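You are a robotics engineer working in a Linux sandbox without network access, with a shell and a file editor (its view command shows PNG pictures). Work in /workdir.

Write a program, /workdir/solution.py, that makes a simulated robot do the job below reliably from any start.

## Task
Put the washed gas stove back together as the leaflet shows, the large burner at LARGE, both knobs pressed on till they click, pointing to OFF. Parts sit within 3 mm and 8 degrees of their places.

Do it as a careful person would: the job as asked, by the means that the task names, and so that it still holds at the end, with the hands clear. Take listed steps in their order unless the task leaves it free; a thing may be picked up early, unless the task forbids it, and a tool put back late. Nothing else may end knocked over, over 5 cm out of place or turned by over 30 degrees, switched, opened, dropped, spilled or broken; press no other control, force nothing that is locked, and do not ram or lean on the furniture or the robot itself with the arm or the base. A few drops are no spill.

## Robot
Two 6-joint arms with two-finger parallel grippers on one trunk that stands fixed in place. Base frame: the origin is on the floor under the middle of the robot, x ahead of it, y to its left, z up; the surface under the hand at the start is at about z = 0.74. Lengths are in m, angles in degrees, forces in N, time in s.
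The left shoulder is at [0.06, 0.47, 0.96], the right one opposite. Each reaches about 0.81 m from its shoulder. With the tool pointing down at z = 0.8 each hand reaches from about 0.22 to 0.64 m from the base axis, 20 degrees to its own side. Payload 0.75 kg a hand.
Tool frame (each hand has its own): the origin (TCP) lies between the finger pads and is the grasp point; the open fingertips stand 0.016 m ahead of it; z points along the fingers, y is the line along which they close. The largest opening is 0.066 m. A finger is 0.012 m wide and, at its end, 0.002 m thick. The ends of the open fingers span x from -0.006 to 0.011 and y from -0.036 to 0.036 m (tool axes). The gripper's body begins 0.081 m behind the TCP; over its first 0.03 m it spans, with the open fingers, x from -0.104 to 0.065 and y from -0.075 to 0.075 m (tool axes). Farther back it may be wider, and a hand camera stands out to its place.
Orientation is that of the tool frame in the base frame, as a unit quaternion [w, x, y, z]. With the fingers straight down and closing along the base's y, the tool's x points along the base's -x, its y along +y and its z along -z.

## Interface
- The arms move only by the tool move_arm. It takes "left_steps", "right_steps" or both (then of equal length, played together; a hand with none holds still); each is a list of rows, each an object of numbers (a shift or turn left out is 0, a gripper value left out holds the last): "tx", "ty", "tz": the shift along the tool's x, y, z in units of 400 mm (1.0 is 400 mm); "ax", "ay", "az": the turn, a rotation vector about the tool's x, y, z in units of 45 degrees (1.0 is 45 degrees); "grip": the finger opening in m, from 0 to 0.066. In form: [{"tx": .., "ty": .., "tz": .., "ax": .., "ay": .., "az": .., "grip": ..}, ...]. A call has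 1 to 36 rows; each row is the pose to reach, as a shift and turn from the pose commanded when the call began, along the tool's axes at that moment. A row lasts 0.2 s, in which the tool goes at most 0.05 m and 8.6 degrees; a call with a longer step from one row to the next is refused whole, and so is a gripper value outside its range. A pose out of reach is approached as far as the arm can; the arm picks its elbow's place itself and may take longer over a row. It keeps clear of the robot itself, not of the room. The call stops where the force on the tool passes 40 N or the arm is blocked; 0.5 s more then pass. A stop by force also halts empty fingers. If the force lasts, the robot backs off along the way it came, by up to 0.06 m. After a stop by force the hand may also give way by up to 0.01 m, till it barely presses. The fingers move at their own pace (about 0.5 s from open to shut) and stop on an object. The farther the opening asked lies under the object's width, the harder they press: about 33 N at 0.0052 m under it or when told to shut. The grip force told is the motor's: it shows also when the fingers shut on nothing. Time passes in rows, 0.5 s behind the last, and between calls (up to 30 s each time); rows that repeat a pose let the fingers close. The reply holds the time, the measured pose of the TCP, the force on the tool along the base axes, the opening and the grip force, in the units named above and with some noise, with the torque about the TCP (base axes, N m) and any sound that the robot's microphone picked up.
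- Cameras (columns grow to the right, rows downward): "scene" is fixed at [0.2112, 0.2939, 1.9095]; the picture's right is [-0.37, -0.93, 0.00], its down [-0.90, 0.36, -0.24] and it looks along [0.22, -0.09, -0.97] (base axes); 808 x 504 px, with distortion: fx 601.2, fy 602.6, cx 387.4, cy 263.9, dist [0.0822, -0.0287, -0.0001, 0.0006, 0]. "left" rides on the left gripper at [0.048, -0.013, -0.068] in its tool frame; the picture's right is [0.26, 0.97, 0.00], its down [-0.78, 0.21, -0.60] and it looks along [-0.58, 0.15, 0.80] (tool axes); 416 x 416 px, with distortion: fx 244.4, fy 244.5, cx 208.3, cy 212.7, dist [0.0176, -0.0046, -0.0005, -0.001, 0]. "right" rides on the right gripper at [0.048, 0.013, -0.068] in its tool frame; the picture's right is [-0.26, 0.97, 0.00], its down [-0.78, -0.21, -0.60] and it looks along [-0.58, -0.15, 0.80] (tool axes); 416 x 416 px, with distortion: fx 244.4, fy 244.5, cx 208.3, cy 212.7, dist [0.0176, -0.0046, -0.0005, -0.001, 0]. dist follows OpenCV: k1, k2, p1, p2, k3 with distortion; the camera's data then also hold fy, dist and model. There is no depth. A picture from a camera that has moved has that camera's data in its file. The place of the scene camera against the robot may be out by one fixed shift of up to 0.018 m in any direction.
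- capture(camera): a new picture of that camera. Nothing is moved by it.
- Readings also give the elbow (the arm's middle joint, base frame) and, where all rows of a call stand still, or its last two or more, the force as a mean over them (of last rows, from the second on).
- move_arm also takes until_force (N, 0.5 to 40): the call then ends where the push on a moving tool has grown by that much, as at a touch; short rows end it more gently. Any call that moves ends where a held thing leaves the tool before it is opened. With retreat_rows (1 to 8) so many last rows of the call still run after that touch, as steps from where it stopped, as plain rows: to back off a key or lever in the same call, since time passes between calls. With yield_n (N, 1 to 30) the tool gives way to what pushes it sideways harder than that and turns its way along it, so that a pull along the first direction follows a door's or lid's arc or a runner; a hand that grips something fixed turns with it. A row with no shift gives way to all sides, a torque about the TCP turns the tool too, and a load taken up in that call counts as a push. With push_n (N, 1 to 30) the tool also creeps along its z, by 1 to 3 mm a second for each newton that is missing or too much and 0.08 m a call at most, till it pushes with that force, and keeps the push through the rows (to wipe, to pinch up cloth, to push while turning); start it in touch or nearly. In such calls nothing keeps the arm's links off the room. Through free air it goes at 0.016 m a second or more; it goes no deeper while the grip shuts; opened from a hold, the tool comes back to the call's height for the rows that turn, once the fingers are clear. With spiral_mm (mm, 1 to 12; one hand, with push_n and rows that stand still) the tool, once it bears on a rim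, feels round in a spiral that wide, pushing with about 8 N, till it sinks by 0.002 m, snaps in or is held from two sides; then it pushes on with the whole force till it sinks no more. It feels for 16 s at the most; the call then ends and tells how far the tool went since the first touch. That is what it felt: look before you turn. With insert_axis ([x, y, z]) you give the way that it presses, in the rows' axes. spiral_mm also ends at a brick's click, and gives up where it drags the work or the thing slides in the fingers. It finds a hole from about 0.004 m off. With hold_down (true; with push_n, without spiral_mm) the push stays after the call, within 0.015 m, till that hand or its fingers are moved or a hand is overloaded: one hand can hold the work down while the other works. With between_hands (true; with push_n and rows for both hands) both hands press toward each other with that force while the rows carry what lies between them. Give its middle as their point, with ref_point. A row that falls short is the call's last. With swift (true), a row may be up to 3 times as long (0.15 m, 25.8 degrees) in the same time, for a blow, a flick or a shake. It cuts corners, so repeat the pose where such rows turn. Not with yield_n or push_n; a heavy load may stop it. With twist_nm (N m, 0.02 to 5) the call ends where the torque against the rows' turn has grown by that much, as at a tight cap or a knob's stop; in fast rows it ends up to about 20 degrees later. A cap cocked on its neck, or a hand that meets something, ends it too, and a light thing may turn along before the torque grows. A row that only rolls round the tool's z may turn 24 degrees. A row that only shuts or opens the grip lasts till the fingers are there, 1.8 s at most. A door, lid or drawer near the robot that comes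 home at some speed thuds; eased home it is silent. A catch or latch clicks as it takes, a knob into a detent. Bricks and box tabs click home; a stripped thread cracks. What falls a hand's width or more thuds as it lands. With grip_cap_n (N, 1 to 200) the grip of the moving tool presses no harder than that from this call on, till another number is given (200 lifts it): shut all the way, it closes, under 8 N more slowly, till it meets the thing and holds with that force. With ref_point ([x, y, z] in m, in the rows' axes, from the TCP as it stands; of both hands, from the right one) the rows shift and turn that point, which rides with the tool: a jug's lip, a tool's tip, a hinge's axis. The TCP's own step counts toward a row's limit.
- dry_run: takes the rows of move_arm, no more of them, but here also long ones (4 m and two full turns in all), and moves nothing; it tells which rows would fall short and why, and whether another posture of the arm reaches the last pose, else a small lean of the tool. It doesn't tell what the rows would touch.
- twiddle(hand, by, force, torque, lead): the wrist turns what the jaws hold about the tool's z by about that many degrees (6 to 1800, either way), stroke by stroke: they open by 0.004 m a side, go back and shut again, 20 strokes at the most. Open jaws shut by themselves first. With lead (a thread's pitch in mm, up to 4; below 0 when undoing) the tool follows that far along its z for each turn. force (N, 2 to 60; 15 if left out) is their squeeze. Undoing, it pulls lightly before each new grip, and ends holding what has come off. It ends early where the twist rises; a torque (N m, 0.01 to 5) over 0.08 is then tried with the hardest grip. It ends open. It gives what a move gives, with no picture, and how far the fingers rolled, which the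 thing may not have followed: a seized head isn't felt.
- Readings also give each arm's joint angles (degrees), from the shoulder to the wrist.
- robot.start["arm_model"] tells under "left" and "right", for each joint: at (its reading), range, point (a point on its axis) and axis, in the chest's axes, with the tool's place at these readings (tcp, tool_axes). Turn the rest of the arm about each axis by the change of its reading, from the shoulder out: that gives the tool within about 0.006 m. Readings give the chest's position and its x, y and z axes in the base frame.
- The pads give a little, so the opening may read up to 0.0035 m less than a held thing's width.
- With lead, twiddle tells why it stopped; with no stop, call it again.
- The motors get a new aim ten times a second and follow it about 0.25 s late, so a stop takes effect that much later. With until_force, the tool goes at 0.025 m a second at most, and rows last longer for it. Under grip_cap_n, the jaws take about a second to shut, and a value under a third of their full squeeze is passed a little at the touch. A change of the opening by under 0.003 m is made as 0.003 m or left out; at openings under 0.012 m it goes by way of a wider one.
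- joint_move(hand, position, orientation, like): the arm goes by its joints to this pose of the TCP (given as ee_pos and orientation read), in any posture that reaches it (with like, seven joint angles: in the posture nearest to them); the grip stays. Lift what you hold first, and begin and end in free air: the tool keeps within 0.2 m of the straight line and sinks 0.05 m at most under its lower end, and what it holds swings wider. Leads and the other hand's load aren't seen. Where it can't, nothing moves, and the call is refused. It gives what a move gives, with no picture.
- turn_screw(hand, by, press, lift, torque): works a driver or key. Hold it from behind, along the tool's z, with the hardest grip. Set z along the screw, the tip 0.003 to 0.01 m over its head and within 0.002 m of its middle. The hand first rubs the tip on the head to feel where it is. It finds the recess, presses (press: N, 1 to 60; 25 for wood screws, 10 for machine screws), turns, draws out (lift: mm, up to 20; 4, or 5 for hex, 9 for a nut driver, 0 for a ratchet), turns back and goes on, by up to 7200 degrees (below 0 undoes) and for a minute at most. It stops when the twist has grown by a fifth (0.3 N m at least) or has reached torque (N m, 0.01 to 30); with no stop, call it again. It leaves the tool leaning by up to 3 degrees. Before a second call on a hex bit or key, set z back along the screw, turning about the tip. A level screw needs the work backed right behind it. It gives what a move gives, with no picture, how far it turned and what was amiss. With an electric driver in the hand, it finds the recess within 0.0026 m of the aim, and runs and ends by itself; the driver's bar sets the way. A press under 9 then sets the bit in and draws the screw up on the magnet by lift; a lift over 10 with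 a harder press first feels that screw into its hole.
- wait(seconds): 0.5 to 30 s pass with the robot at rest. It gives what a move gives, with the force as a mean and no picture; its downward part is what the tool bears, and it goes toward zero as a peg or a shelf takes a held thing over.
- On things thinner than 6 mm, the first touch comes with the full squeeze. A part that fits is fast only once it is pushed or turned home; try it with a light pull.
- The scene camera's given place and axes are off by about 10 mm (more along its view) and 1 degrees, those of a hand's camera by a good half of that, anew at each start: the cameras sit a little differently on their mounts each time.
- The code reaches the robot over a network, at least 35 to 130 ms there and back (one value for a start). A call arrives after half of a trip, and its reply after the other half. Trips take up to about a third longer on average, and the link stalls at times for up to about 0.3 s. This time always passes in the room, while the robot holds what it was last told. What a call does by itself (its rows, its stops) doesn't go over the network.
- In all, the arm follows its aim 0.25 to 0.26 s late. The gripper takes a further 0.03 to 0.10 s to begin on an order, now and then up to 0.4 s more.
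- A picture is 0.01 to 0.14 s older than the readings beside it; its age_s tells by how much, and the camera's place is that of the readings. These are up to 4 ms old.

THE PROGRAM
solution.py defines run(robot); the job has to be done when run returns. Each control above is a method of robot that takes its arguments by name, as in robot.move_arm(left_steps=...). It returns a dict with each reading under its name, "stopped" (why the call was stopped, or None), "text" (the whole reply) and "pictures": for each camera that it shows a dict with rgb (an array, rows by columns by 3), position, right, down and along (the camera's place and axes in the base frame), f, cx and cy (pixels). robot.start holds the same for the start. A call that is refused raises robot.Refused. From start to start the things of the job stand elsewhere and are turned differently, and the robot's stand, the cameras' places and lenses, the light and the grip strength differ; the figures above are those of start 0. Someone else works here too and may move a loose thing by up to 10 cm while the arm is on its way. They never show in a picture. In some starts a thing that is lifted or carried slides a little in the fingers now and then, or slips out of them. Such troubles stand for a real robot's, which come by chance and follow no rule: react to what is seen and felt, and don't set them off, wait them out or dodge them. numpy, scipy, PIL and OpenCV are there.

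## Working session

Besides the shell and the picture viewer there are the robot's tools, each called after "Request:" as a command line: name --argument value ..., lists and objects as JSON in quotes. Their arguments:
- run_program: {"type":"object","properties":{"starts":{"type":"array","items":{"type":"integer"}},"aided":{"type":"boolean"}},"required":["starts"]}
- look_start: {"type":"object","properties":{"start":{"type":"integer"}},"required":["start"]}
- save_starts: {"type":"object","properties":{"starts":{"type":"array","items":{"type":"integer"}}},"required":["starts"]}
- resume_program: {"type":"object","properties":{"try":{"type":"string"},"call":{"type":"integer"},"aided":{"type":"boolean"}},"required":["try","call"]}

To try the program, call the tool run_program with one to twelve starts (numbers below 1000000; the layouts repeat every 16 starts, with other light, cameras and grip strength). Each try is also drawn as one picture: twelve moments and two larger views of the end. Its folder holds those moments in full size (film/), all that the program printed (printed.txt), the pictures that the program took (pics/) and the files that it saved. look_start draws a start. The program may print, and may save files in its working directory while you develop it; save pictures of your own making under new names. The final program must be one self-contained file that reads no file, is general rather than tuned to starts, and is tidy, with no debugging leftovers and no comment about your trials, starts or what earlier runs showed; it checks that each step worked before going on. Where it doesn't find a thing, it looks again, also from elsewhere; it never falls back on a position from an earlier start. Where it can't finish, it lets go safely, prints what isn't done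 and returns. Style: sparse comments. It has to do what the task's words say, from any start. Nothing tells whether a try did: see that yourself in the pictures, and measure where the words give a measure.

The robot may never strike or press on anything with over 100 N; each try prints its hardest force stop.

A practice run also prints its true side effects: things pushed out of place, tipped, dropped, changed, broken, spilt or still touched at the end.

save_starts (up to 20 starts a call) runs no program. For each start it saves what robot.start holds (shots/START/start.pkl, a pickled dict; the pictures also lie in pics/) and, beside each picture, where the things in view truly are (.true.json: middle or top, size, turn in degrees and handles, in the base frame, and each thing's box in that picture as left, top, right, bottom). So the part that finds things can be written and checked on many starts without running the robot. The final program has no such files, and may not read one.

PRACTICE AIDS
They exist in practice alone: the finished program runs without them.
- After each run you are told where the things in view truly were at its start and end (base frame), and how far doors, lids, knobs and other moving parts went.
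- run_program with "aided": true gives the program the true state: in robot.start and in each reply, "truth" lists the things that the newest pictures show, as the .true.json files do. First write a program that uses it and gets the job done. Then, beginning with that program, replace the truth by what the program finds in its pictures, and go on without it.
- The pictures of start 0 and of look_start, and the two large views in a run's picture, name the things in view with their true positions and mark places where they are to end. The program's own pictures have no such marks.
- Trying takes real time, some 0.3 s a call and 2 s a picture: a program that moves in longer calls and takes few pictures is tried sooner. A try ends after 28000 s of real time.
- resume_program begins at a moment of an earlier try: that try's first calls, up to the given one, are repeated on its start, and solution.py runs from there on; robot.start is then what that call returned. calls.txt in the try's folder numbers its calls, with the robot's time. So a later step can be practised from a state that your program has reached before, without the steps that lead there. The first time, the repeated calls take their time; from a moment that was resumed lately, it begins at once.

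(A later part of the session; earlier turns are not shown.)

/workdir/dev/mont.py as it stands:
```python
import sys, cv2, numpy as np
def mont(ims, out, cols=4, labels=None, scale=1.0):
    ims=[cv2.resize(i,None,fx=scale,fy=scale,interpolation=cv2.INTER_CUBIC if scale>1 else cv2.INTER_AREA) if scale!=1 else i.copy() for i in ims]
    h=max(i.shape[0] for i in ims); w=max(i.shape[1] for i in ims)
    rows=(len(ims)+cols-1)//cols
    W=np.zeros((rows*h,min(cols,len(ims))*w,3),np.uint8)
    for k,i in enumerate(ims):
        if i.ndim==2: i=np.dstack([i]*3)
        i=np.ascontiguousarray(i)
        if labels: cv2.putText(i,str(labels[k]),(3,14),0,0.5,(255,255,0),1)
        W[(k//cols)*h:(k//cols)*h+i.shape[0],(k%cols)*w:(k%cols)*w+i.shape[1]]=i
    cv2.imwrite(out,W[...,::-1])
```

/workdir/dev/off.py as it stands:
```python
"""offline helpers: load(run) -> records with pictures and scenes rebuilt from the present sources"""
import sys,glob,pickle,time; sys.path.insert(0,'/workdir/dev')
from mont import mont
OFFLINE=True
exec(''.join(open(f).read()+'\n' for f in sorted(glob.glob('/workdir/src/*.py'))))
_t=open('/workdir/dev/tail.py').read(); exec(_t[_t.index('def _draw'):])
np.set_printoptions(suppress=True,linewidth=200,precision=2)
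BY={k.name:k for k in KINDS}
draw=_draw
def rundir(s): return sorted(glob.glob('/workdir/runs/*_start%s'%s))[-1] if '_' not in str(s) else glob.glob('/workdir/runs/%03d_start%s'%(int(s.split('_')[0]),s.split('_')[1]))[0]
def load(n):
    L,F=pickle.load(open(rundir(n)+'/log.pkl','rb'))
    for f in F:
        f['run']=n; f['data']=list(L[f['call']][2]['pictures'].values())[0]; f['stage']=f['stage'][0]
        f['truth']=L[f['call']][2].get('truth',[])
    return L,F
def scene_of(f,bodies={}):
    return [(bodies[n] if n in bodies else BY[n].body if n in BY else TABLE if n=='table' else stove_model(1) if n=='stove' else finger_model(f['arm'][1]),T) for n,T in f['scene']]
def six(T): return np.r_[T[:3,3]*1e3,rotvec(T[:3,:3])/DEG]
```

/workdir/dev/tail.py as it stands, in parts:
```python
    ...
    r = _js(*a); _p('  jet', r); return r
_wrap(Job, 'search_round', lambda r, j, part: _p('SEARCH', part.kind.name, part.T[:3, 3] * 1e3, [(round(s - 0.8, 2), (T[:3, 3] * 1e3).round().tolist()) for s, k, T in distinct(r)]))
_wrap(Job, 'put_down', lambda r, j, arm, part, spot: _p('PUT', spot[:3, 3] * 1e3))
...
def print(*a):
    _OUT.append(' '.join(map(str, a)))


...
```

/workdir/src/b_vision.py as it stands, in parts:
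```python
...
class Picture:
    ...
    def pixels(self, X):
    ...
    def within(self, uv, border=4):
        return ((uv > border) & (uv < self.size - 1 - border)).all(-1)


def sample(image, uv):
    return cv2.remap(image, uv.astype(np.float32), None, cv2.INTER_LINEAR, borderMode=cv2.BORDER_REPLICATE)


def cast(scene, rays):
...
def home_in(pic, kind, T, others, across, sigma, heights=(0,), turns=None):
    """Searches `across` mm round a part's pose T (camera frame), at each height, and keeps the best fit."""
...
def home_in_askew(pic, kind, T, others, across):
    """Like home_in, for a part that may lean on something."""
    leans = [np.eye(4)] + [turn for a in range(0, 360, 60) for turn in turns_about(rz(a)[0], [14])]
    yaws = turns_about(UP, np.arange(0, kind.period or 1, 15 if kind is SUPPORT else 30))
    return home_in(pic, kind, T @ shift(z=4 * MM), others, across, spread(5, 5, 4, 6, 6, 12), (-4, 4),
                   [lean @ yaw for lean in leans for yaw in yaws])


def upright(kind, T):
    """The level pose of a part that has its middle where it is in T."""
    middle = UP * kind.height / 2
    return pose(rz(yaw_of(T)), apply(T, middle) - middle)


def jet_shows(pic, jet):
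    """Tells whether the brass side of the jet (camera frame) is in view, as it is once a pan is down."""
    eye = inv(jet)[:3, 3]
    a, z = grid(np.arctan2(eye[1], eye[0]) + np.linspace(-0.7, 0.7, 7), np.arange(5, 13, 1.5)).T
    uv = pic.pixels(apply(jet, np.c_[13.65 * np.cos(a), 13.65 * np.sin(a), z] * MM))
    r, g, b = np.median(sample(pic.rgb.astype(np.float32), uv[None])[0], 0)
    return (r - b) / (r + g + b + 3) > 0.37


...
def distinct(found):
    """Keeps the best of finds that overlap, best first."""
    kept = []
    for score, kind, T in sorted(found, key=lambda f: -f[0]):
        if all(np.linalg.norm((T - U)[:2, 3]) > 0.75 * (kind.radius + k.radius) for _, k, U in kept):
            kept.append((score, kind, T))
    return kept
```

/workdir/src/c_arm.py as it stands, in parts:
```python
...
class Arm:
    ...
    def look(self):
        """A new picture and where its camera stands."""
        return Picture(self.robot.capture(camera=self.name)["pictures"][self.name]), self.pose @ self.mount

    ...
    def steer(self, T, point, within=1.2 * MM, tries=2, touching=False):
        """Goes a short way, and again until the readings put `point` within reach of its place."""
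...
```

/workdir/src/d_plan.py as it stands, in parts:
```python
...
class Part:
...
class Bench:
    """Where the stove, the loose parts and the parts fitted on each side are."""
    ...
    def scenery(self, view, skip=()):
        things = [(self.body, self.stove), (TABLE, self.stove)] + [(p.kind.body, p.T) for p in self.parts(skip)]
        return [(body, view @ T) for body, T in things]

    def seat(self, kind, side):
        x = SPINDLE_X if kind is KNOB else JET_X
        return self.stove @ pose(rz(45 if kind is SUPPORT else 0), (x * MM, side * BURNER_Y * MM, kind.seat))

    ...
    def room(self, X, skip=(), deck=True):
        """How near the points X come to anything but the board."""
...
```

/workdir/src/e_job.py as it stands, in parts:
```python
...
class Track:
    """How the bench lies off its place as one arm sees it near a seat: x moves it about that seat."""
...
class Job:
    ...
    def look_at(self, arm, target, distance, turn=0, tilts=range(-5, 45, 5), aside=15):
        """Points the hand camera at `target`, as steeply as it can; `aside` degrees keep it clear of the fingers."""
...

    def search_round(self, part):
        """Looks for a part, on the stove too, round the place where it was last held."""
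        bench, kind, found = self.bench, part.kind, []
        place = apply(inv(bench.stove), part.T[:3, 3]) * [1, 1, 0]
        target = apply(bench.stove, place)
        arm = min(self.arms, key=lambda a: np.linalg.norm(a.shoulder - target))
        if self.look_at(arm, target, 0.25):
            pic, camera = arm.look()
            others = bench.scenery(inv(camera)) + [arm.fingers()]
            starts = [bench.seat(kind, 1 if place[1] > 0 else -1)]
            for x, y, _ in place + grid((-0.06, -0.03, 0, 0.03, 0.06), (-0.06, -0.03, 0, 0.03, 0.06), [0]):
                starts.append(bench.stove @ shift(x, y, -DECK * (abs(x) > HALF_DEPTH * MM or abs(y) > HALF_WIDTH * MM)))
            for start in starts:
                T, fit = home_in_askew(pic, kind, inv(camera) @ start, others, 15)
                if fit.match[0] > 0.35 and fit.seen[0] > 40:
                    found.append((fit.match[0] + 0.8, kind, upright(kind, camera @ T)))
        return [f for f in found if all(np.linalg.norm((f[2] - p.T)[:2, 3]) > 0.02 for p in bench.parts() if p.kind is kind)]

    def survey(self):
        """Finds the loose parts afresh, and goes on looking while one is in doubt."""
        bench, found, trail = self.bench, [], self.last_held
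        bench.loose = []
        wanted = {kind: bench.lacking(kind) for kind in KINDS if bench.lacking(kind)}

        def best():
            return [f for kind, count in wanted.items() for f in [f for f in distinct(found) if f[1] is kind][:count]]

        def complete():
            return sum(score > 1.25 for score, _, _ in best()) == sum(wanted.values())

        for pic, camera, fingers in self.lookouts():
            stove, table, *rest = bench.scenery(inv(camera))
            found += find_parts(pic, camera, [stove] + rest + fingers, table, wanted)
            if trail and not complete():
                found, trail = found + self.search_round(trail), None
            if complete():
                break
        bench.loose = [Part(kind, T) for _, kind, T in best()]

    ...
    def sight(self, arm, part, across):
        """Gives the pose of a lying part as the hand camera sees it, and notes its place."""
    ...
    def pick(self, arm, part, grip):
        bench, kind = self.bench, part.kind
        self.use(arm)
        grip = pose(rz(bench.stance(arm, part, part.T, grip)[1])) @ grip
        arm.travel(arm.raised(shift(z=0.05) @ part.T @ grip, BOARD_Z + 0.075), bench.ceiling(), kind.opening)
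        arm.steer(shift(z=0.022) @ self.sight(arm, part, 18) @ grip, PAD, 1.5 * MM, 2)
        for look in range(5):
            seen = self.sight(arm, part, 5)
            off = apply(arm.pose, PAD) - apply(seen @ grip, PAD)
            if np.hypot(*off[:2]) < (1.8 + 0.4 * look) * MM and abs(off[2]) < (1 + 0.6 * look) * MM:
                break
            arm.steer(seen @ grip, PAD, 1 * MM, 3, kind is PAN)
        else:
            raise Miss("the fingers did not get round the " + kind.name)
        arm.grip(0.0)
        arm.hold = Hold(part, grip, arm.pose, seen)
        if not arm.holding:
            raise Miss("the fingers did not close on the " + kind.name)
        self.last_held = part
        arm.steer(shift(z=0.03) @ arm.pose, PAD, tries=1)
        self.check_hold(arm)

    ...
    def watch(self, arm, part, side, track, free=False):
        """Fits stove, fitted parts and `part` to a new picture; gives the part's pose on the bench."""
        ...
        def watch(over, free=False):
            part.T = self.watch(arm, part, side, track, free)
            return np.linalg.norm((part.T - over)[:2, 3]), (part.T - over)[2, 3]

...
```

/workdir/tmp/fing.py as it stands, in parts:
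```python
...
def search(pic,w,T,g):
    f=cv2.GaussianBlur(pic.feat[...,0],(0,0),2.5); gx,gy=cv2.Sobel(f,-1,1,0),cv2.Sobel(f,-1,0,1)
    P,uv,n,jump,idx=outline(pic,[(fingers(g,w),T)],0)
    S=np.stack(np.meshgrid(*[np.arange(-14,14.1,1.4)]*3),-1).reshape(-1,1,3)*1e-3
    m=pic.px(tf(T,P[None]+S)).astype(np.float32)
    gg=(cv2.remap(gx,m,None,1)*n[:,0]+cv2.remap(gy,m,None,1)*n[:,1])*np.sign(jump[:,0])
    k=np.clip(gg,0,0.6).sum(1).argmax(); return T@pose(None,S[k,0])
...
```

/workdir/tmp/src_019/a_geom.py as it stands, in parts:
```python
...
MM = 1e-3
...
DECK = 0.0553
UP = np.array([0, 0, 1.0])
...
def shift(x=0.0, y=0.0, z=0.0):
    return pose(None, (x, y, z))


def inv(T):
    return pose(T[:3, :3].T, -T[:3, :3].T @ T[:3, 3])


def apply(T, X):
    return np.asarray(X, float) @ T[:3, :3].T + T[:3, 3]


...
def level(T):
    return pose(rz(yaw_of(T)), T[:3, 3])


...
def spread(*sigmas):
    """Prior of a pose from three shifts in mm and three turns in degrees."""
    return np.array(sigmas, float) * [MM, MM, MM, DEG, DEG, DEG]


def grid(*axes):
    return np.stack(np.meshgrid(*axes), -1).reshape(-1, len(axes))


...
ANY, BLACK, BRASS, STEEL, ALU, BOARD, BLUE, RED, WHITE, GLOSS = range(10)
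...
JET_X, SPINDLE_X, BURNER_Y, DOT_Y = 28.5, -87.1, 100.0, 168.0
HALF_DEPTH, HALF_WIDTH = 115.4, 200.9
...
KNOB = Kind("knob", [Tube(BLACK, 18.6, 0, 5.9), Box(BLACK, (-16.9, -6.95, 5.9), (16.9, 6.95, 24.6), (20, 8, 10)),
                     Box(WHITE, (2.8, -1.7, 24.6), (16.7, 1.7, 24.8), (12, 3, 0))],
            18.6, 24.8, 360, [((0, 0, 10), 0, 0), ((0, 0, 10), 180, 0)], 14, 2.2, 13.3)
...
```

View /workdir/tmp/a.png

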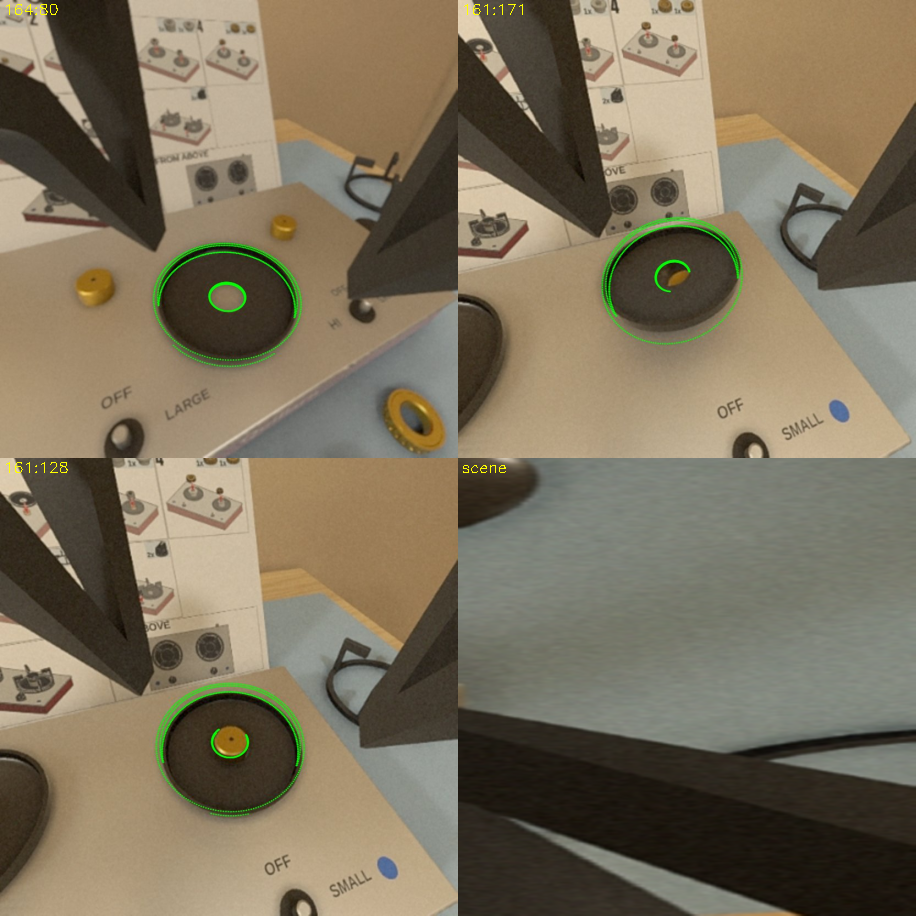

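```bash
cd /workdir; mkdir -p tmp/src_022 && cp src/*.py tmp/src_022/; python3 - <<'E'
import re
p='src/b_vision.py'; s=open(p).read()
print('jet_shows' in s, 'def upright' in s)
import glob
for f in glob.glob('src/*.py'):
    if 'def jet_shows' in open(f).read(): print(f)
E
cat > tmp/srch.py <<'E'
import sys; sys.path.insert(0,'/workdir/dev')
from off import *
def filled(pic, kind, T, others):
    steps = np.linspace(-1.3, 1.3, 40) * kind.radius
    uv = pic.pixels(apply(T, grid(steps, steps, [kind.height / 2])))
    rays = pic.rays(uv)
    own = (cast([(kind.body, T)], rays)[0] < cast(others, rays)[0]) & pic.within(uv)
    bright, warm, _ = sample(pic.look, uv[None])[0].T
    black, brass = bright < 0.55 * np.percentile(pic.look[..., 0], 75), warm > 0.65
    like = {BLACK: black, BRASS: brass, ALU: ~black & ~brass}[kind.material]
    return (like & own).sum() / (own.sum() + 5)
for run in ('161','164','168','171'):
    L,F=load(run); seen=set()
    for f in F:
        if f['stage']!='search_round': continue
        kind=BY[f['scene'][0][0]]
        key=(kind,f['call']//60 if run!='171' else 0)
        if key in seen: continue
        seen.add(key)
        pic=Picture(f['data']); sc=scene_of(f); others=sc[1:]; cam=f['cam']
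        stove=cam@others[0][1]
        tt=[t for t in f['truth'] if kind.name in t['name']]
        ts=[t for t in f['truth'] if 'gas stove' in t['name']][0]
        off=apply(stove,[0.0065,0,0])[:2]-ts['centre'][:2]
        print(run,f['call'],kind.name,[(np.round((t['centre'][:2]+off)*1e3).tolist(),t['centre'][2]) for t in tt])
        b=Bench(stove,1)
        for side in (1,-1):
            T,fit=home_in(pic,kind,inv(cam)@b.seat(kind,side),others,5,spread(3,3,1.5,.5,.5,6))
            print('   seat',side,(cam@T)[:3,3]*1e3,'m %.2f/%d fill %.2f  at seat %.2f'%(fit.match[0],fit.seen[0],filled(pic,kind,T,others),filled(pic,kind,inv(cam)@b.seat(kind,side),others)))
        place=apply(inv(stove),(cam@sc[0][1])[:3,3])*[1,1,0]; R=[]
        for x,y,_ in place+grid((-0.06,-0.03,0,0.03,0.06),(-0.06,-0.03,0,0.03,0.06),[0])+[0.011,0.007,0]:
            start=stove@shift(x,y,-DECK*(abs(x)>HALF_DEPTH*MM or abs(y)>HALF_WIDTH*MM))
            T,fit=home_in(pic,kind,inv(cam)@start,others,15,spread(4,4,1.5,.5,.5,8))
            R.append((fit.match[0],fit.seen[0],filled(pic,kind,T,others),(cam@T)[:3,3]*1e3))
        R.sort(key=lambda r:-r[0]*r[2]); K=[]
        for r in R:
            if all(np.linalg.norm(r[3]-k[3])>6 for k in K): K.append(r)
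        for r in K[:3]: print('   flat m %.2f/%d fill %.2f'%r[:3],r[3])
E
time python3 tmp/srch.py
```

```text
True True
src/b_vision.py
161 82 drip pan [([558.0, 198.0], 0.807), ([386.0, -131.0], 0.752)]
   seat 1 [609.66 301.08 801.43] m 0.06/359 fill 0.02  at seat 0.04
   seat -1 [606.77  91.6  801.51] m 0.04/331 fill 0.03  at seat 0.05
   flat m 0.55/534 fill 0.98 [557.54 197.24 801.09]
   flat m 0.30/503 fill 0.87 [567.58 195.81 800.72]
   flat m 0.09/829 fill 0.46 [518.43 214.76 801.18]
161 128 drip pan [([606.0, 298.0], 0.807), ([606.0, 97.0], 0.807)]
   seat 1 [606.55 302.99 801.07] m 0.16/41 fill 0.86  at seat 0.93
   seat -1 [606.59  97.1  800.14] m 0.35/454 fill 0.99  at seat 0.97
   flat m 0.35/456 fill 0.98 [606.33  97.23 800.36]
   flat m 0.30/448 fill 0.88 [615.3   93.88 802.04]
   flat m 0.13/411 fill 0.42 [634.01  54.04 801.32]
161 198 drip pan [([606.0, 298.0], 0.807), ([621.0, 106.0], 0.821)]
   seat 1 [605.12 300.97 800.52] m 0.35/39 fill 0.76  at seat 0.86
   seat -1 [617.85 104.37 802.72] m 0.11/444 fill 0.87  at seat 0.74
   flat m 0.22/433 fill 0.89 [632.56  96.23 801.63]
   flat m 0.14/425 fill 0.81 [640.37  94.02 801.26]
   flat m 0.13/439 fill 0.87 [622.43  93.11 801.83]
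164 80 drip pan [([570.0, 19.0], 0.807), ([382.0, -320.0], 0.752)]
   seat 1 [631.92 119.67 803.11] m 0.06/401 fill 0.01  at seat 0.02
   seat -1 [625.22 -80.07 800.99] m 0.06/320 fill 0.05  at seat 0.05
   flat m 0.32/495 fill 0.99 [570.89  19.   800.42]
   flat m 0.18/467 fill 0.84 [583.08  14.   800.15]
   flat m 0.05/375 fill 0.43 [597.85 -27.27 800.88]
164 148 drip pan [([570.0, 19.0], 0.807), ([403.0, -200.0], 0.752)]
   seat 1 [629.57 121.86 803.21] m 0.08/210 fill 0.07  at seat 0.10
   seat -1 [625.62 -79.95 801.4 ] m 0.07/260 fill 0.02  at seat 0.01
   flat m 0.65/446 fill 0.98 [ 404.68 -198.79  745.48]
   flat m 0.28/441 fill 0.89 [ 410.78 -203.27  746.2 ]
   flat m 0.14/386 fill 0.48 [ 427.87 -156.29  745.78]
168 253 small flame ring [([508.0, 137.0], 0.807)]
   seat 1 [584.45 235.56 827.7 ] m 0.00/0 fill 0.00  at seat 0.00
   seat -1 [584.66  35.27 827.7 ] m 0.38/57 fill 0.00  at seat 0.00
   flat m 0.84/82 fill 0.82 [509.38 135.54 800.71]
   flat m 0.11/75 fill 0.22 [538.28 135.4  801.38]
   flat m 0.11/83 fill 0.18 [519.62 163.31 801.31]
168 355 pan support [([528.0, 139.0], 0.843), ([616.0, -231.0], 0.776)]
   seat 1 [586.58 228.65 800.96] m 0.09/286 fill 0.37  at seat 0.34
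   seat -1 [577.76  33.89 801.09] m 0.07/249 fill 0.41  at seat 0.31
   flat m 0.34/391 fill 0.78 [534.31 138.35 801.21]
   flat m 0.14/320 fill 0.60 [560.54 208.99 800.88]
   flat m 0.14/244 fill 0.61 [617.46 218.73 800.9 ]
168 460 knob [([469.0, 236.0], 0.817), ([508.0, 136.0], 0.813)]
   seat 1 [469.75 236.35 803.31] m 0.84/55 fill 0.33  at seat 0.56
   seat -1 [468.44  35.8  803.5 ] m 0.00/0 fill 0.00  at seat 0.00
   flat m 0.95/86 fill 0.92 [509.02 135.26 801.15]
   flat m 0.16/87 fill 0.63 [504.28 125.92 801.3 ]
   flat m 0.10/61 fill 0.75 [590.79  96.56 801.27]
171 114 drip pan [([563.0, 309.0], 0.807), ([510.0, 208.0], 0.811)]
   seat 1 [561.18 310.63 800.96] m 0.62/128 fill 0.83  at seat 0.91
   seat -1 [568.54 103.36 801.41] m 0.06/258 fill 0.02  at seat 0.05
   flat m 0.52/569 fill 0.99 [509.74 207.82 803.31]
   flat m 0.24/573 fill 0.92 [511.99 200.97 801.37]
   flat m 0.10/510 fill 0.64 [503.45 254.14 801.43]
171 249 small flame ring [([563.0, 109.0], 0.834)]
   seat 1 [561.52 308.8  827.7 ] m 0.00/0 fill 0.00  at seat 0.00
   seat -1 [566.02 108.6  828.  ] m 0.61/86 fill 0.92  at seat 0.88
   flat m 0.66/26 fill 0.94 [585.58 100.51 801.25]
   flat m 0.22/39 fill 0.18 [586.5   75.03 801.01]
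   flat m 0.24/39 fill 0.14 [578.57  71.15 801.23]
171 296 large burner cap [([561.0, 309.0], 0.842)]
   seat 1 [562.19 310.46 834.7 ] m 0.20/91 fill 0.98  at seat 0.98
   seat -1 [564.39 108.82 834.  ] m 0.00/0 fill 0.00  at seat 0.00
   flat m 0.37/38 fill 0.99 [585.16 329.22 801.16]
   flat m 0.35/35 fill 0.98 [588.85 296.27 801.18]
   flat m 0.33/38 fill 0.99 [583.76 288.88 801.2 ]
real	1m8.494s
user	1m7.318s
sys	0m1.967s
```

```bash
cd /workdir; for f in runs/019_*/trace.txt runs/02[01]_*/trace.txt; do grep -A7 "INSPECT False" $f | sed -e 's/ err .*\] m / m /' | cut -c1-130 | sed "s|^|$(echo $f | cut -c6-17) |"; done | head -70; grep -h -B1 "INSPECT" runs/021_*/trace.txt | grep CHECK | sed -e 's/ err .*\] m / m /' | awk '{print}' | grep -c . ; python3 - <<'E'
import glob,re
import numpy as np
for pat in ('021','022'):
    D={}
    for f in glob.glob('/workdir/runs/%s_*/trace.txt'%pat):
        k=None
        for l in open(f):
            if 'PICK' in l: k=' '.join(l.split()[2:-4])
            if 'CHECK' in l: D.setdefault(k,[]).append(float(re.search(r' m ([\d.]+)/',l).group(1)))
    for k,v in D.items(): print(pat,k,np.round([np.min(v),np.median(v)],2),len(v))
E
```

```text
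020_start125 478   INSPECT False bias [-0.6  1.2] tilt 25 [[1.4, 0.3], [-0.1, 0.7], [-0.1, 0.1], [0.1, 0.1]]
020_start125 478 PICK pan support left tilt 30 t=1142
020_start125 483   sight [0.  0.  0.2] z 55.4 pad [  0.7  42.9 102. ] m 0.67/381
020_start125 485   sight [0.  0.  0.1] z 55.3 pad [ 0.6 43.9 76.3] m 0.61/393
020_start125 489   sight [0.  0.  0.1] z 55.3 pad [ 1.8 43.3 53.6] m 0.62/346
020_start125 492   hold [-0.5  0.   0.1 -0.  -0.4 -0. ] lean 0.2 w 7.6 m 0.70
020_start125 494   watch [ 2.4 -2.8 45.5] lean 0.1 yaw 0.3 m 0.65/381 0.59/43 0.50/289 0.81/37 0.81/25 0.58/46 F [3.6, -2.2, -2.3] [-0.3 -0.   
020_start125 496   watch [ 0.2  0.5 23.6] lean 0.5 yaw 0.0 m 0.70/392 0.73/24 0.35/329 0.62/37 0.87/24 0.31/27 F [-1.9, 0.4, -2.3] [-0.4 -0.   
020_start125 --
020_start125 514   INSPECT False bias [ 0.7 -0.2] tilt 1 [[1.7, -0.5], [0.0, 0.1], [0.2, 0.2], [0.2, -0.0]]
020_start125 514 PICK pan support left tilt 30 t=1224
020_start125 516   sight [ 0.   0.  -0.4] z 55.1 pad [  1.4  41.8 105.2] m 0.73/352
020_start125 519   sight [ 0.   0.  -0.3] z 55.2 pad [ 1.1 42.6 75.3] m 0.70/334
020_start125 523   sight [ 0.   0.  -0.5] z 55.0 pad [ 1.3 43.2 53.1] m 0.71/286
020_start125 526   hold [-1.1  0.  -0.1 -0.2 -1.2 -0. ] lean 0.2 w 7.6 m 0.70
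020_start125 528   watch [ 0.5  2.1 43.2] lean 0.9 yaw 0.1 m 0.65/372 0.58/39 0.45/339 0.62/36 0.85/23 0.46/36 F [-3.4, 1.1, -3.2] [-0.9 -0.   
020_start125 530   watch [ 0.8  1.8 23.5] lean 0.6 yaw -0.1 m 0.71/385 0.77/25 0.37/319 0.60/38 0.88/25 0.33/25 F [-2.6, 2.1, -3.0] [-1.   0.  
020_start138 373   INSPECT False bias [ 1.9 -0.6] tilt 6 [[1.2, -0.9], [0.8, -0.4], [0.5, 0.6], [0.4, 0.5]]
020_start138 373 PICK pan support left tilt 40 t=907
020_start138 375   sight [ 0.   0.  -0.5] z 55.0 pad [ -0.8 -42.3 104.1] m 0.77/314
020_start138 377   sight [ 0.   0.  -0.4] z 55.0 pad [ -1.  -42.7  77.7] m 0.74/357
020_start138 379   sight [ 0.   0.  -0.4] z 55.0 pad [ -0.6 -43.1  54.7] m 0.75/317
020_start138 382   hold [ 0.4 -0.   0.3 -0.4 -0.3 -0.1] lean 0.9 w 7.6 m 0.73
020_start138 384   watch [-1.6  2.  41.6] lean 0.5 yaw -0.6 m 0.75/459 0.71/54 0.45/283 0.76/57 0.78/29 0.59/51 F [3.0, -1.8, -2.7] [ 0.6 -0.  
020_start138 386   watch [-0.8  2.8 21.2] lean 0.6 yaw 0.3 m 0.73/448 0.37/26 0.34/321 0.75/54 0.69/29 0.33/28 F [3.2, -1.6, -3.7] [ 0.4 -0.   
020_start142 262   INSPECT False bias [ 1.8 -0.5] tilt 5 [[0.0, 0.3], [0.1, -0.3], [1.2, -0.1]]
020_start142 262 PICK large burner cap left tilt 24 t=623
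020_start142 264   sight [0.  0.  1.3] z 89.5 pad [ 1.   0.6 60.7] m 0.57/126
020_start142 266   sight [0.  0.  1.6] z 89.7 pad [ 0.5  0.7 33.5] m 0.67/133
020_start142 268   sight [0.  0.  1.6] z 89.8 pad [ 0.  -0.2 13.6] m 0.73/130
020_start142 271   hold [-1.3  0.1  0.1 -0.   0.5  0. ] lean 0.5 w 56.1 m 0.79
020_start142 273   watch [-1.7 -2.5 38.9] lean 0.2  m 0.78/112 0.82/19 0.51/360 0.90/119 0.59/113 F [1.9, -1.3, -0.5] [-1.3  0.1  0.1 -0.   0.5
020_start142 275   watch [-1.5 -0.6 20.9] lean 0.2  m 0.74/111 0.83/21 0.52/369 0.93/71 0.79/74 F [1.5, -1.6, -1.2] [-1.5  0.1  0.2  0.   0.5  
96
021 drip pan [0.22 0.32] 16
021 large burner base [0.74 0.79] 8
021 small burner base [0.71 0.78] 8
021 large flame ring [0.61 0.74] 8
021 small flame ring [0.48 0.69] 8
021 large burner cap [0.45 0.56] 8
021 small burner cap [0.4 0.5] 8
021 pan support [0.63 0.72] 16
021 knob [0.47 0.76] 16
022 drip pan [0.22 0.4 ] 6
022 large burner base [0.83 0.83] 2
022 small burner base [0.79 0.8 ] 2
022 large flame ring [0.65 0.68] 2
022 small flame ring [0.53 0.61] 2
022 large burner cap [0.27 0.27] 1
022 small burner cap [0.5 0.5] 1
022 pan support [0.67 0.68] 2
022 knob [0.89 0.9 ] 2
```

```bash
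cd /workdir; python3 - <<'E'
p='src/b_vision.py'; s=open(p).read()
s=s.replace('''def jet_shows(pic, jet):''','''def filled(pic, kind, T, others):
    """Share of what would show of a part at T (camera frame) that has the part's colour."""
    steps = np.linspace(-1.3, 1.3, 40) * kind.radius
    uv = pic.pixels(apply(T, grid(steps, steps, [kind.height / 2])))
    rays = pic.rays(uv)
    own = (cast([(kind.body, T)], rays)[0] < cast(others, rays)[0]) & pic.within(uv)
    bright, warm, _ = sample(pic.look, uv[None])[0].T
    black, brass = bright < 0.55 * np.percentile(pic.look[..., 0], 75), warm > 0.65
    return (own & {BLACK: black, BRASS: brass, ALU: ~black & ~brass}[kind.material]).sum() / (own.sum() + 5)


def jet_shows(pic, jet):''')
open(p,'w').write(s)
p='src/e_job.py'; s=open(p).read()
a=s.index('    def search_round'); b=s.index('    def survey')
s=s[:a]+'''    def search_round(self, part):
        """Looks for a part round the place where it was last held: on its seat first, then on deck and board."""
        bench, kind, found = self.bench, part.kind, []
        place = apply(inv(bench.stove), part.T[:3, 3]) * [1, 1, 0]
        target, side = apply(bench.stove, place), 1 if place[1] > 0 else -1
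        arm = min(self.arms, key=lambda a: np.linalg.norm(a.shoulder - target))
        if not self.look_at(arm, target, 0.25):
            return found
        pic, camera = arm.look()
        others, flat = bench.scenery(inv(camera)) + [arm.fingers()], spread(4, 4, 1.5, 0.5, 0.5, 8)
        if all(p.kind is not kind for p in bench.fitted[side]):
            T, fit = home_in(pic, kind, inv(camera) @ bench.seat(kind, side), others, 5, flat)
            if fit.match[0] > 0.15 and filled(pic, kind, T, others) > 0.8:
                return [(2.0, kind, level(camera @ T))]
        steps = np.arange(-2, 3) * 0.03
        for x, y, _ in place + grid(steps, steps, [0]):
            start = inv(camera) @ bench.stove @ shift(x, y, -DECK * (abs(x) > HALF_DEPTH * MM or abs(y) > HALF_WIDTH * MM))
            for (T, fit), doubt in ((home_in(pic, kind, start, others, 15, flat), 0),
                                    (home_in_askew(pic, kind, start, others, 15), 0.1)):
                score, T = fit.match[0] + filled(pic, kind, T, others) - doubt, upright(kind, camera @ T)
                if score > 1.05 and fit.seen[0] > 40 and bench.room(apply(T, [UP * kind.height / 2])) > 0.3 * kind.radius:
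                    found.append((score + 0.1, kind, T))
        return found

'''+s[b:]
s=s.replace('''        arm.steer(shift(z=0.022) @ self.sight(arm, part, 18) @ grip''','''        arm.steer(shift(z=0.022) @ self.sight(arm, part, 10 if part.on_stove else 18) @ grip''')
open(p,'w').write(s)
p='dev/tail.py'; s=open(p).read()
s=s.replace("round(s - 0.8, 2)","round(float(s), 2)")
open(p,'w').write(s)
E
cat > tmp/srch2.py <<'E'
import sys; sys.path.insert(0,'/workdir/dev')
from off import *
class FA:
    shoulder=np.zeros(3)
    def look(s): return s.pic,s.cam
    def fingers(s): return s.f
for run in sys.argv[1:]:
    L,F=load(run); seen=set()
    for f in F:
        if f['stage']!='search_round': continue
        kind=BY[f['scene'][0][0]]
        key=(kind,f['call']//60 if run!='171' else 0)
        if key in seen: continue
        seen.add(key)
        sc=scene_of(f); cam=f['cam']; stove=cam@sc[1][1]
        j=Job.__new__(Job); j.bench=Bench(stove,1); a=FA(); a.pic,a.cam,a.f=Picture(f['data']),cam,sc[-1]; j.arms=[a]; j.look_at=lambda *x:True
        for n,T in f['scene'][3:-1]:
            U=cam@T; j.bench.fitted[1 if (inv(stove)@U)[1,3]>0 else -1].append(Part(BY[n],U))
        ts=[t for t in f['truth'] if 'gas stove' in t['name']][0]; off=apply(stove,[0.0065,0,0])[:2]-ts['centre'][:2]
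        tt=[(np.round((t['centre'][:2]+off)*1e3).tolist(),round(t['centre'][2]-kind.height/2,3)) for t in f['truth'] if kind.name in t['name']]
        r=j.search_round(Part(kind,shift(0.007,0.011,0)@cam@sc[0][1]))
        print(run,f['call'],kind.name,tt,'->',[(round(float(s),2),(T[:3,3]*1e3).round().tolist()) for s,k,T in distinct(r)])
E
time python3 tmp/srch2.py 161 164 168 171
cat > tmp/views.py <<'E'
# dev only: compares inspection views
_inspect0 = Job.inspect
def _inspect_views(j, arm, part, side):
    seat, keep = j.bench.seat(part.kind, side), [(p, p.T.copy()) for p in j.bench.fitted[side]]
    target = seat[:3, 3] if part.kind is KNOB else apply(j.bench.stove, [(JET_X - 30) * MM, side * BURNER_Y * MM, 0.015])
    for aside, dist in ((0, 0.21), (15, 0.27)):
        j.look_at(arm, target, dist, aside=aside)
        j.watch(arm, part, side, Track(seat))
        for p, T in keep: p.T = T
    return _inspect0(j, arm, part, side)
Job.inspect = _inspect_views
E
dev/build.sh dev tmp/views.py; cat dev/build.sh
```

```text
161 82 drip pan [([558.0, 198.0], 0.801), ([386.0, -131.0], 0.746)] -> []
161 128 drip pan [([606.0, 298.0], 0.801), ([606.0, 97.0], 0.801)] -> [(2.0, [607.0, 97.0, 800.0])]
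161 198 drip pan [([606.0, 298.0], 0.801), ([621.0, 106.0], 0.815)] -> []
164 80 drip pan [([570.0, 19.0], 0.801), ([382.0, -320.0], 0.746)] -> []
164 148 drip pan [([570.0, 19.0], 0.801), ([403.0, -200.0], 0.746)] -> [(1.74, [405.0, -199.0, 746.0])]
168 253 small flame ring [([508.0, 137.0], 0.801)] -> [(1.69, [509.0, 136.0, 801.0])]
168 355 pan support [([528.0, 139.0], 0.812), ([616.0, -231.0], 0.746)] -> [(1.63, [529.0, 138.0, 814.0])]
168 460 knob [([469.0, 236.0], 0.805), ([508.0, 136.0], 0.801)] -> [(1.98, [509.0, 135.0, 801.0])]
171 114 drip pan [([563.0, 309.0], 0.801), ([510.0, 208.0], 0.805)] -> []
171 249 small flame ring [([563.0, 109.0], 0.828)] -> [(2.0, [566.0, 109.0, 828.0])]
171 296 large burner cap [([561.0, 309.0], 0.834)] -> [(2.0, [562.0, 311.0, 835.0])]
1690 solution.py
#!/bin/bash
# build.sh [dev|final] [extra.py]
cd /workdir
out=solution.py; : > $out
for f in src/*.py $2; do [ -s $out ] && printf '\n\n' >> $out; cat $f >> $out; done
[ "$1" = dev ] && cat dev/tail.py >> $out
python3 -m py_compile $out && wc -l $out
real	6m9.465s
user	6m8.104s
sys	0m7.214s
```

```bash
cd /workdir; python3 - <<'E'
p='src/e_job.py'; s=open(p).read()
s=s.replace('''                if score > 1.05 and fit.seen[0] > 40 and bench.room(apply(T, [UP * kind.height / 2])) > 0.3 * kind.radius:
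                    found.append''','''                room = bench.room(apply(T, [UP * kind.height / 2]), deck=False)
                if score > 1.05 and fit.seen[0] > 40 and room > 0.3 * kind.radius:
                    found.append''')
open(p,'w').write(s)
E
(python3 tmp/srch2.py 161 & python3 tmp/srch2.py 164 171; wait); dev/build.sh dev tmp/views.py
```

```text
161 82 drip pan [([558.0, 198.0], 0.801), ([386.0, -131.0], 0.746)] -> [(1.64, [558.0, 197.0, 801.0])]
161 128 drip pan [([606.0, 298.0], 0.801), ([606.0, 97.0], 0.801)] -> [(2.0, [607.0, 97.0, 800.0])]
161 198 drip pan [([606.0, 298.0], 0.801), ([621.0, 106.0], 0.815)] -> []
164 80 drip pan [([570.0, 19.0], 0.801), ([382.0, -320.0], 0.746)] -> [(1.41, [571.0, 19.0, 800.0])]
164 148 drip pan [([570.0, 19.0], 0.801), ([403.0, -200.0], 0.746)] -> [(1.74, [405.0, -199.0, 746.0])]
171 114 drip pan [([563.0, 309.0], 0.801), ([510.0, 208.0], 0.805)] -> [(1.61, [509.0, 208.0, 805.0])]
171 249 small flame ring [([563.0, 109.0], 0.828)] -> [(2.0, [566.0, 109.0, 828.0])]
171 296 large burner cap [([561.0, 309.0], 0.834)] -> [(2.0, [562.0, 311.0, 835.0])]
1691 solution.py
```

Request:
run_program --starts '[177,187,179,180,188,183]' --aided true

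```text
start 177: the program ran to its end; ended at 1253 s after 500 calls; force stops 0; side effects: none; picture: runs/023_start177/film.png
truly, at the start (base frame, m): table-top gas stove middle [0.582, 0.193, 0.782], turned -90.0 degrees; drip pan middle [0.451, 0.52, 0.752], turned -7.0 degrees; large burner base middle [0.404, 0.028, 0.761], turned -90.0 degrees; large flame ring middle [0.304, 0.239, 0.752], turned -59.0 degrees; large burner cap middle [0.343, 0.398, 0.754], turned -90.0 degrees; pan support middle [0.66, 0.535, 0.776], turned 113.0 degrees; drip pan middle [0.384, -0.136, 0.752], turned 31.0 degrees; small burner base middle [0.408, 0.151, 0.761], turned 48.0 degrees; small flame ring middle [0.395, 0.289, 0.752], turned 154.0 degrees; small burner cap middle [0.302, 0.085, 0.754], turned -179.0 degrees; pan support middle [0.649, -0.14, 0.776], turned -19.0 degrees; stove knob middle [0.309, 0.325, 0.758], turned 164.0 degrees; stove knob middle [0.311, 0.156, 0.758], turned 42.0 degrees; blue work board middle [0.607, 0.193, 0.743], turned -90.0 degrees
truly, at the end (base frame, m): table-top gas stove middle [0.582, 0.193, 0.782], turned -90.0 degrees; drip pan middle [0.604, 0.294, 0.807], turned 33.0 degrees; large burner base middle [0.604, 0.293, 0.819], turned -100.0 degrees; large burner cap middle [0.603, 0.294, 0.842], turned 20.0 degrees; pan support middle [0.604, 0.294, 0.831], turned 90.0 degrees; drip pan middle [0.604, 0.094, 0.807], turned 63.0 degrees; small burner base middle [0.604, 0.093, 0.819], turned 6.0 degrees; small flame ring middle [0.604, 0.093, 0.834], turned 83.0 degrees; small burner cap middle [0.603, 0.093, 0.842], turned -79.0 degrees; pan support middle [0.603, 0.094, 0.831], turned 90.0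 degrees; stove knob middle [0.489, 0.293, 0.817], turned -90.0 degrees; stove knob middle [0.488, 0.093, 0.817], turned -90.0 degrees; tomato carton middle [0.34, 0.761, 0.759], turned -4.0 degrees
truly, parts that move: brown carton right bottom flap turns from 90 (shut) to 0 (open) degrees: -0 at the start, -0 to -0 on the way, -0 at the end
Trying again: the left arm was stopped: stopped in row 9 (left hand): the held thing left the tool; the commanded pose is now the measured one
Trying again: the left arm was stopped: stopped in row 6 (left hand): the held thing left the tool; the commanded pose is now the measured one
cpu 384 s, pictures 179

start 187: the program ran to its end; ended at 1136 s after 447 calls; force stops 0; side effects: none; picture: runs/023_start187/film.png
truly, at the start (base frame, m): table-top gas stove middle [0.547, 0.205, 0.782], turned -90.0 degrees; drip pan middle [0.405, 0.505, 0.752], turned -90.0 degrees; large burner base middle [0.37, 0.039, 0.761], turned -90.0 degrees; large flame ring middle [0.375, 0.222, 0.752], turned -86.0 degrees; large burner cap middle [0.377, 0.339, 0.754], turned -94.0 degrees; pan support middle [0.608, 0.599, 0.776], turned 89.0 degrees; drip pan middle [0.375, -0.149, 0.752], turned -100.0 degrees; small burner base middle [0.292, 0.492, 0.761], turned 4.0 degrees; small flame ring middle [0.284, 0.218, 0.752], turned -108.0 degrees; small burner cap middle [0.38, -0.035, 0.754], turned 116.0 degrees; pan support middle [0.656, -0.157, 0.776], turned -55.0 degrees; stove knob middle [0.277, 0.409, 0.758], turned -85.0 degrees; stove knob middle [0.304, 0.125, 0.758], turned -147.0 degrees; blue work board middle [0.572, 0.206, 0.743], turned -90.0 degrees
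truly, at the end (base frame, m): table-top gas stove middle [0.547, 0.205, 0.782], turned -90.0 degrees; drip pan middle [0.568, 0.306, 0.807], turned -59.0 degrees; large burner base middle [0.568, 0.305, 0.819], turned -48.0 degrees; large flame ring middle [0.568, 0.306, 0.834], turned -126.0 degrees; large burner cap middle [0.569, 0.307, 0.842], turned 166.0 degrees; pan support middle [0.569, 0.305, 0.831], turned 1.0 degrees; drip pan middle [0.57, 0.106, 0.807], turned -49.0 degrees; small burner base middle [0.57, 0.106, 0.819], turned 84.0 degrees; small flame ring middle [0.57, 0.106, 0.834], turned 13.0 degrees; small burner cap middle [0.57, 0.107, 0.842], turned 97.0 degrees; pan support middle [0.568, 0.106, 0.831], turned 0.0 degrees; stove knob middle [0.453, 0.305, 0.817], turned -90.0 degrees; stove knob middle [0.454, 0.105, 0.817], turned -90.0 degrees
cpu 363 s, pictures 166

start 179: the program ran to its end; ended at 1292 s after 520 calls; force stops 0; side effects: none; picture: runs/023_start179/film.png
truly, at the start (base frame, m): table-top gas stove middle [0.668, 0.147, 0.782], turned -89.0 degrees; drip pan middle [0.524, 0.445, 0.752], turned -89.0 degrees; large burner base middle [0.409, -0.158, 0.761], turned 97.0 degrees; large flame ring middle [0.396, 0.22, 0.752], turned -166.0 degrees; large burner cap middle [0.409, 0.387, 0.754], turned -134.0 degrees; pan support middle [0.697, 0.535, 0.776], turned -105.0 degrees; drip pan middle [0.53, -0.243, 0.752], turned -173.0 degrees; small burner base middle [0.388, 0.047, 0.761], turned -149.0 degrees; small flame ring middle [0.4, 0.134, 0.752], turned 18.0 degrees; small burner cap middle [0.462, -0.048, 0.754], turned -99.0 degrees; pan support middle [0.734, -0.224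, 0.776], turned -39.0 degrees; stove knob middle [0.389, 0.301, 0.758], turned -96.0 degrees; stove knob middle [0.478, 0.082, 0.758], turned -102.0 degrees
truly, at the end (base frame, m): table-top gas stove middle [0.668, 0.147, 0.782], turned -89.0 degrees; drip pan middle [0.689, 0.247, 0.807], turned -29.0 degrees; large burner base middle [0.688, 0.248, 0.819], turned 110.0 degrees; large flame ring middle [0.688, 0.247, 0.834], turned 115.0 degrees; large burner cap middle [0.687, 0.247, 0.842], turned -43.0 degrees; pan support middle [0.689, 0.248, 0.831], turned -179.0 degrees; drip pan middle [0.692, 0.048, 0.807], turned 167.0 degrees; small burner base middle [0.692, 0.048, 0.819], turned 173.0 degrees; small flame ring middle [0.691, 0.048, 0.834], turned -51.0 degrees; small burner cap middle [0.691, 0.049, 0.842], turned -78.0 degrees; pan support middle [0.691, 0.048, 0.831], turned 1.0 degrees; stove knob middle [0.573, 0.246, 0.817], turned -90.0 degrees; stove knob middle [0.576, 0.046, 0.817], turned -89.0 degrees; tomato carton middle [0.44, 0.711, 0.759], turned -4.0 degrees
cpu 366 s, pictures 180

start 180: the program ran to its end; ended at 1193 s after 475 calls; force stops 0; side effects: none; picture: runs/023_start180/film.png
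truly, at the start (base frame, m): table-top gas stove middle [0.601, 0.018, 0.782], turned -89.0 degrees; drip pan middle [0.395, 0.371, 0.752], turned 29.0 degrees; large burner base middle [0.322, -0.026, 0.761], turned 112.0 degrees; large flame ring middle [0.327, 0.06, 0.752], turned -16.0 degrees; large burner cap middle [0.32, 0.212, 0.754], turned 12.0 degrees; pan support middle [0.655, 0.371, 0.776], turned 48.0 degrees; drip pan middle [0.382, -0.321, 0.752], turned -114.0 degrees; small burner base middle [0.425, 0.017, 0.761], turned -89.0 degrees; small flame ring middle [0.436, -0.084, 0.752], turned -59.0 degrees; small burner cap middle [0.621, -0.25, 0.754], turned 95.0 degrees; pan support middle [0.687, -0.371, 0.776], turned -98.0 degrees; stove knob middle [0.421, 0.154, 0.758], turned 32.0 degrees; stove knob middle [0.357, -0.1, 0.758], turned -69.0 degrees; blue work board middle [0.626, 0.018, 0.743], turned -89.0 degrees
truly, at the end (base frame, m): table-top gas stove middle [0.601, 0.018, 0.782], turned -89.0 degrees; drip pan middle [0.622, 0.118, 0.807], turned -101.0 degrees; large burner base middle [0.622, 0.118, 0.819], turned -178.0 degrees; large flame ring middle [0.622, 0.118, 0.834], turned 75.0 degrees; large burner cap middle [0.621, 0.118, 0.842], turned -83.0 degrees; pan support middle [0.622, 0.118, 0.831], turned 1.0 degrees; drip pan middle [0.624, -0.083, 0.807], turned 157.0 degrees; small burner base middle [0.623, -0.082, 0.819], turned -75.0 degrees; small flame ring middle [0.623, -0.083, 0.834], turned -28.0 degrees; small burner cap middle [0.622, -0.083, 0.842], turned 106.0 degrees; pan support middle [0.623, -0.082, 0.831], turned -90.0 degrees; stove knob middle [0.507, 0.117, 0.817], turned -90.0 degrees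; stove knob middle [0.508, -0.083, 0.817], turned -89.0 degrees; brown carton right bottom flap middle [0.375, 0.852, 0.745], turned to -0.0 degrees (shut 90.0, open 0.0); brown carton back bottom flap middle [0.371, 0.888, 0.752], turned to 0.0 degrees (shut 90.0, open 0.0); tomato carton middle [0.39, 0.561, 0.759], turned -4.0 degrees
truly, parts that move: brown carton right bottom flap turns from 90 (shut) to 0 (open) degrees: -0 at the start, -0 to -0 on the way, -0 at the end; brown carton back bottom flap turns from 90 (shut) to 0 (open) degrees: 0 at the start, 0 to 0 on the way, 0 at the end
Trying again: the left arm was stopped: stopped in row 7 (left hand): the held thing left the tool; the commanded pose is now the measured one
cpu 336 s, pictures 160

start 188: the program ran to its end; ended at 1139 s after 456 calls; force stops 0; side effects: none; picture: runs/023_start188/film.png
truly, at the start (base frame, m): table-top gas stove middle [0.595, 0.23, 0.782], turned -90.0 degrees; drip pan middle [0.41, 0.611, 0.752], turned 35.0 degrees; large burner base middle [0.417, 0.066, 0.761], turned -90.0 degrees; large flame ring middle [0.354, 0.238, 0.752], turned 90.0 degrees; large burner cap middle [0.341, 0.464, 0.754], turned -68.0 degrees; pan support middle [0.683, 0.559, 0.776], turned 86.0 degrees; drip pan middle [0.419, -0.147, 0.752], turned 115.0 degrees; small burner base middle [0.419, 0.396, 0.761], turned -90.0 degrees; small flame ring middle [0.386, 0.306, 0.752], turned 49.0 degrees; small burner cap middle [0.363, -0.022, 0.754], turned 37.0 degrees; pan support middle [0.629, -0.144, 0.776], turned -21.0 degrees; stove knob middle [0.324, 0.347, 0.758], turned 1.0 degrees; stove knob middle [0.327, 0.144, 0.758], turned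 77.0 degrees
truly, at the end (base frame, m): table-top gas stove middle [0.595, 0.23, 0.782], turned -90.0 degrees; drip pan middle [0.619, 0.33, 0.807], turned 85.0 degrees; large burner base middle [0.618, 0.329, 0.819], turned -91.0 degrees; large flame ring middle [0.617, 0.33, 0.834], turned 19.0 degrees; large burner cap middle [0.617, 0.33, 0.842], turned 161.0 degrees; pan support middle [0.618, 0.331, 0.831], turned 0.0 degrees; drip pan middle [0.617, 0.131, 0.807], turned 115.0 degrees; small burner base middle [0.616, 0.13, 0.819], turned -161.0 degrees; small flame ring middle [0.616, 0.13, 0.834], turned -65.0 degrees; small burner cap middle [0.615, 0.131, 0.842], turned 76.0 degrees; pan support middle [0.615, 0.129, 0.831], turned 0.0 degrees; stove knob middle [0.503, 0.331, 0.817], turned -91.0 degrees; stove knob middle [0.501, 0.131, 0.817], turned -90.0 degrees; tomato carton middle [0.39, 0.811, 0.759], turned -4.0 degrees
cpu 337 s, pictures 162

start 183: the program ran to its end; ended at 1175 s after 464 calls; force stops 0; side effects: none; picture: runs/023_start183/film.png
truly, at the start (base frame, m): table-top gas stove middle [0.56, 0.158, 0.782], turned -91.0 degrees; drip pan middle [0.417, 0.522, 0.752], turned 179.0 degrees; large burner base middle [0.284, 0.003, 0.761], turned -4.0 degrees; large flame ring middle [0.32, 0.29, 0.752], turned -96.0 degrees; large burner cap middle [0.296, 0.404, 0.754], turned -124.0 degrees; pan support middle [0.668, 0.503, 0.776], turned 122.0 degrees; drip pan middle [0.343, -0.192, 0.752], turned 79.0 degrees; small burner base middle [0.38, 0.391, 0.761], turned 178.0 degrees; small flame ring middle [0.368, 0.111, 0.752], turned 28.0 degrees; small burner cap middle [0.27, -0.064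, 0.754], turned -96.0 degrees; pan support middle [0.557, -0.211, 0.776], turned -41.0 degrees; stove knob middle [0.3, 0.211, 0.758], turned 132.0 degrees; stove knob middle [0.271, 0.116, 0.758], turned -153.0 degrees; blue work board middle [0.585, 0.158, 0.743], turned -91.0 degrees
truly, at the end (base frame, m): table-top gas stove middle [0.56, 0.158, 0.782], turned -91.0 degrees; drip pan middle [0.584, 0.258, 0.807], turned 75.0 degrees; large burner base middle [0.583, 0.259, 0.819], turned 85.0 degrees; large flame ring middle [0.584, 0.259, 0.834], turned 34.0 degrees; large burner cap middle [0.583, 0.26, 0.842], turned -9.0 degrees; pan support middle [0.583, 0.259, 0.831], turned 89.0 degrees; drip pan middle [0.581, 0.058, 0.807], turned 157.0 degrees; small burner base middle [0.58, 0.058, 0.819], turned -122.0 degrees; small flame ring middle [0.579, 0.059, 0.834], turned -32.0 degrees; small burner cap middle [0.58, 0.059, 0.842], turned -16.0 degrees; pan support middle [0.581, 0.058, 0.831], turned -91.0 degrees; stove knob middle [0.468, 0.26, 0.817], turned -91.0 degrees; stove knob middle [0.465, 0.06, 0.817], turned -91.0 degrees; tomato carton middle [0.34, 0.711, 0.759], turned -4.0 degrees; brown carton right bottom flap middle [0.325, 1.002, 0.745], turned to -0.0 degrees (shut 90.0, open 0.0)
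truly, parts that move: brown carton right bottom flap turns from 90 (shut) to 0 (open) degrees: -0 at the start, -0 to -0 on the way, -0 at the end
Trying again: the left arm was stopped: stopped in row 6 (left hand): the held thing left the tool; the commanded pose is now the measured one
 83   MISS sight the drip pan is not where it was m 0.05/485
Trying again: the drip pan is not where it was
cpu 346 s, pictures 166
```

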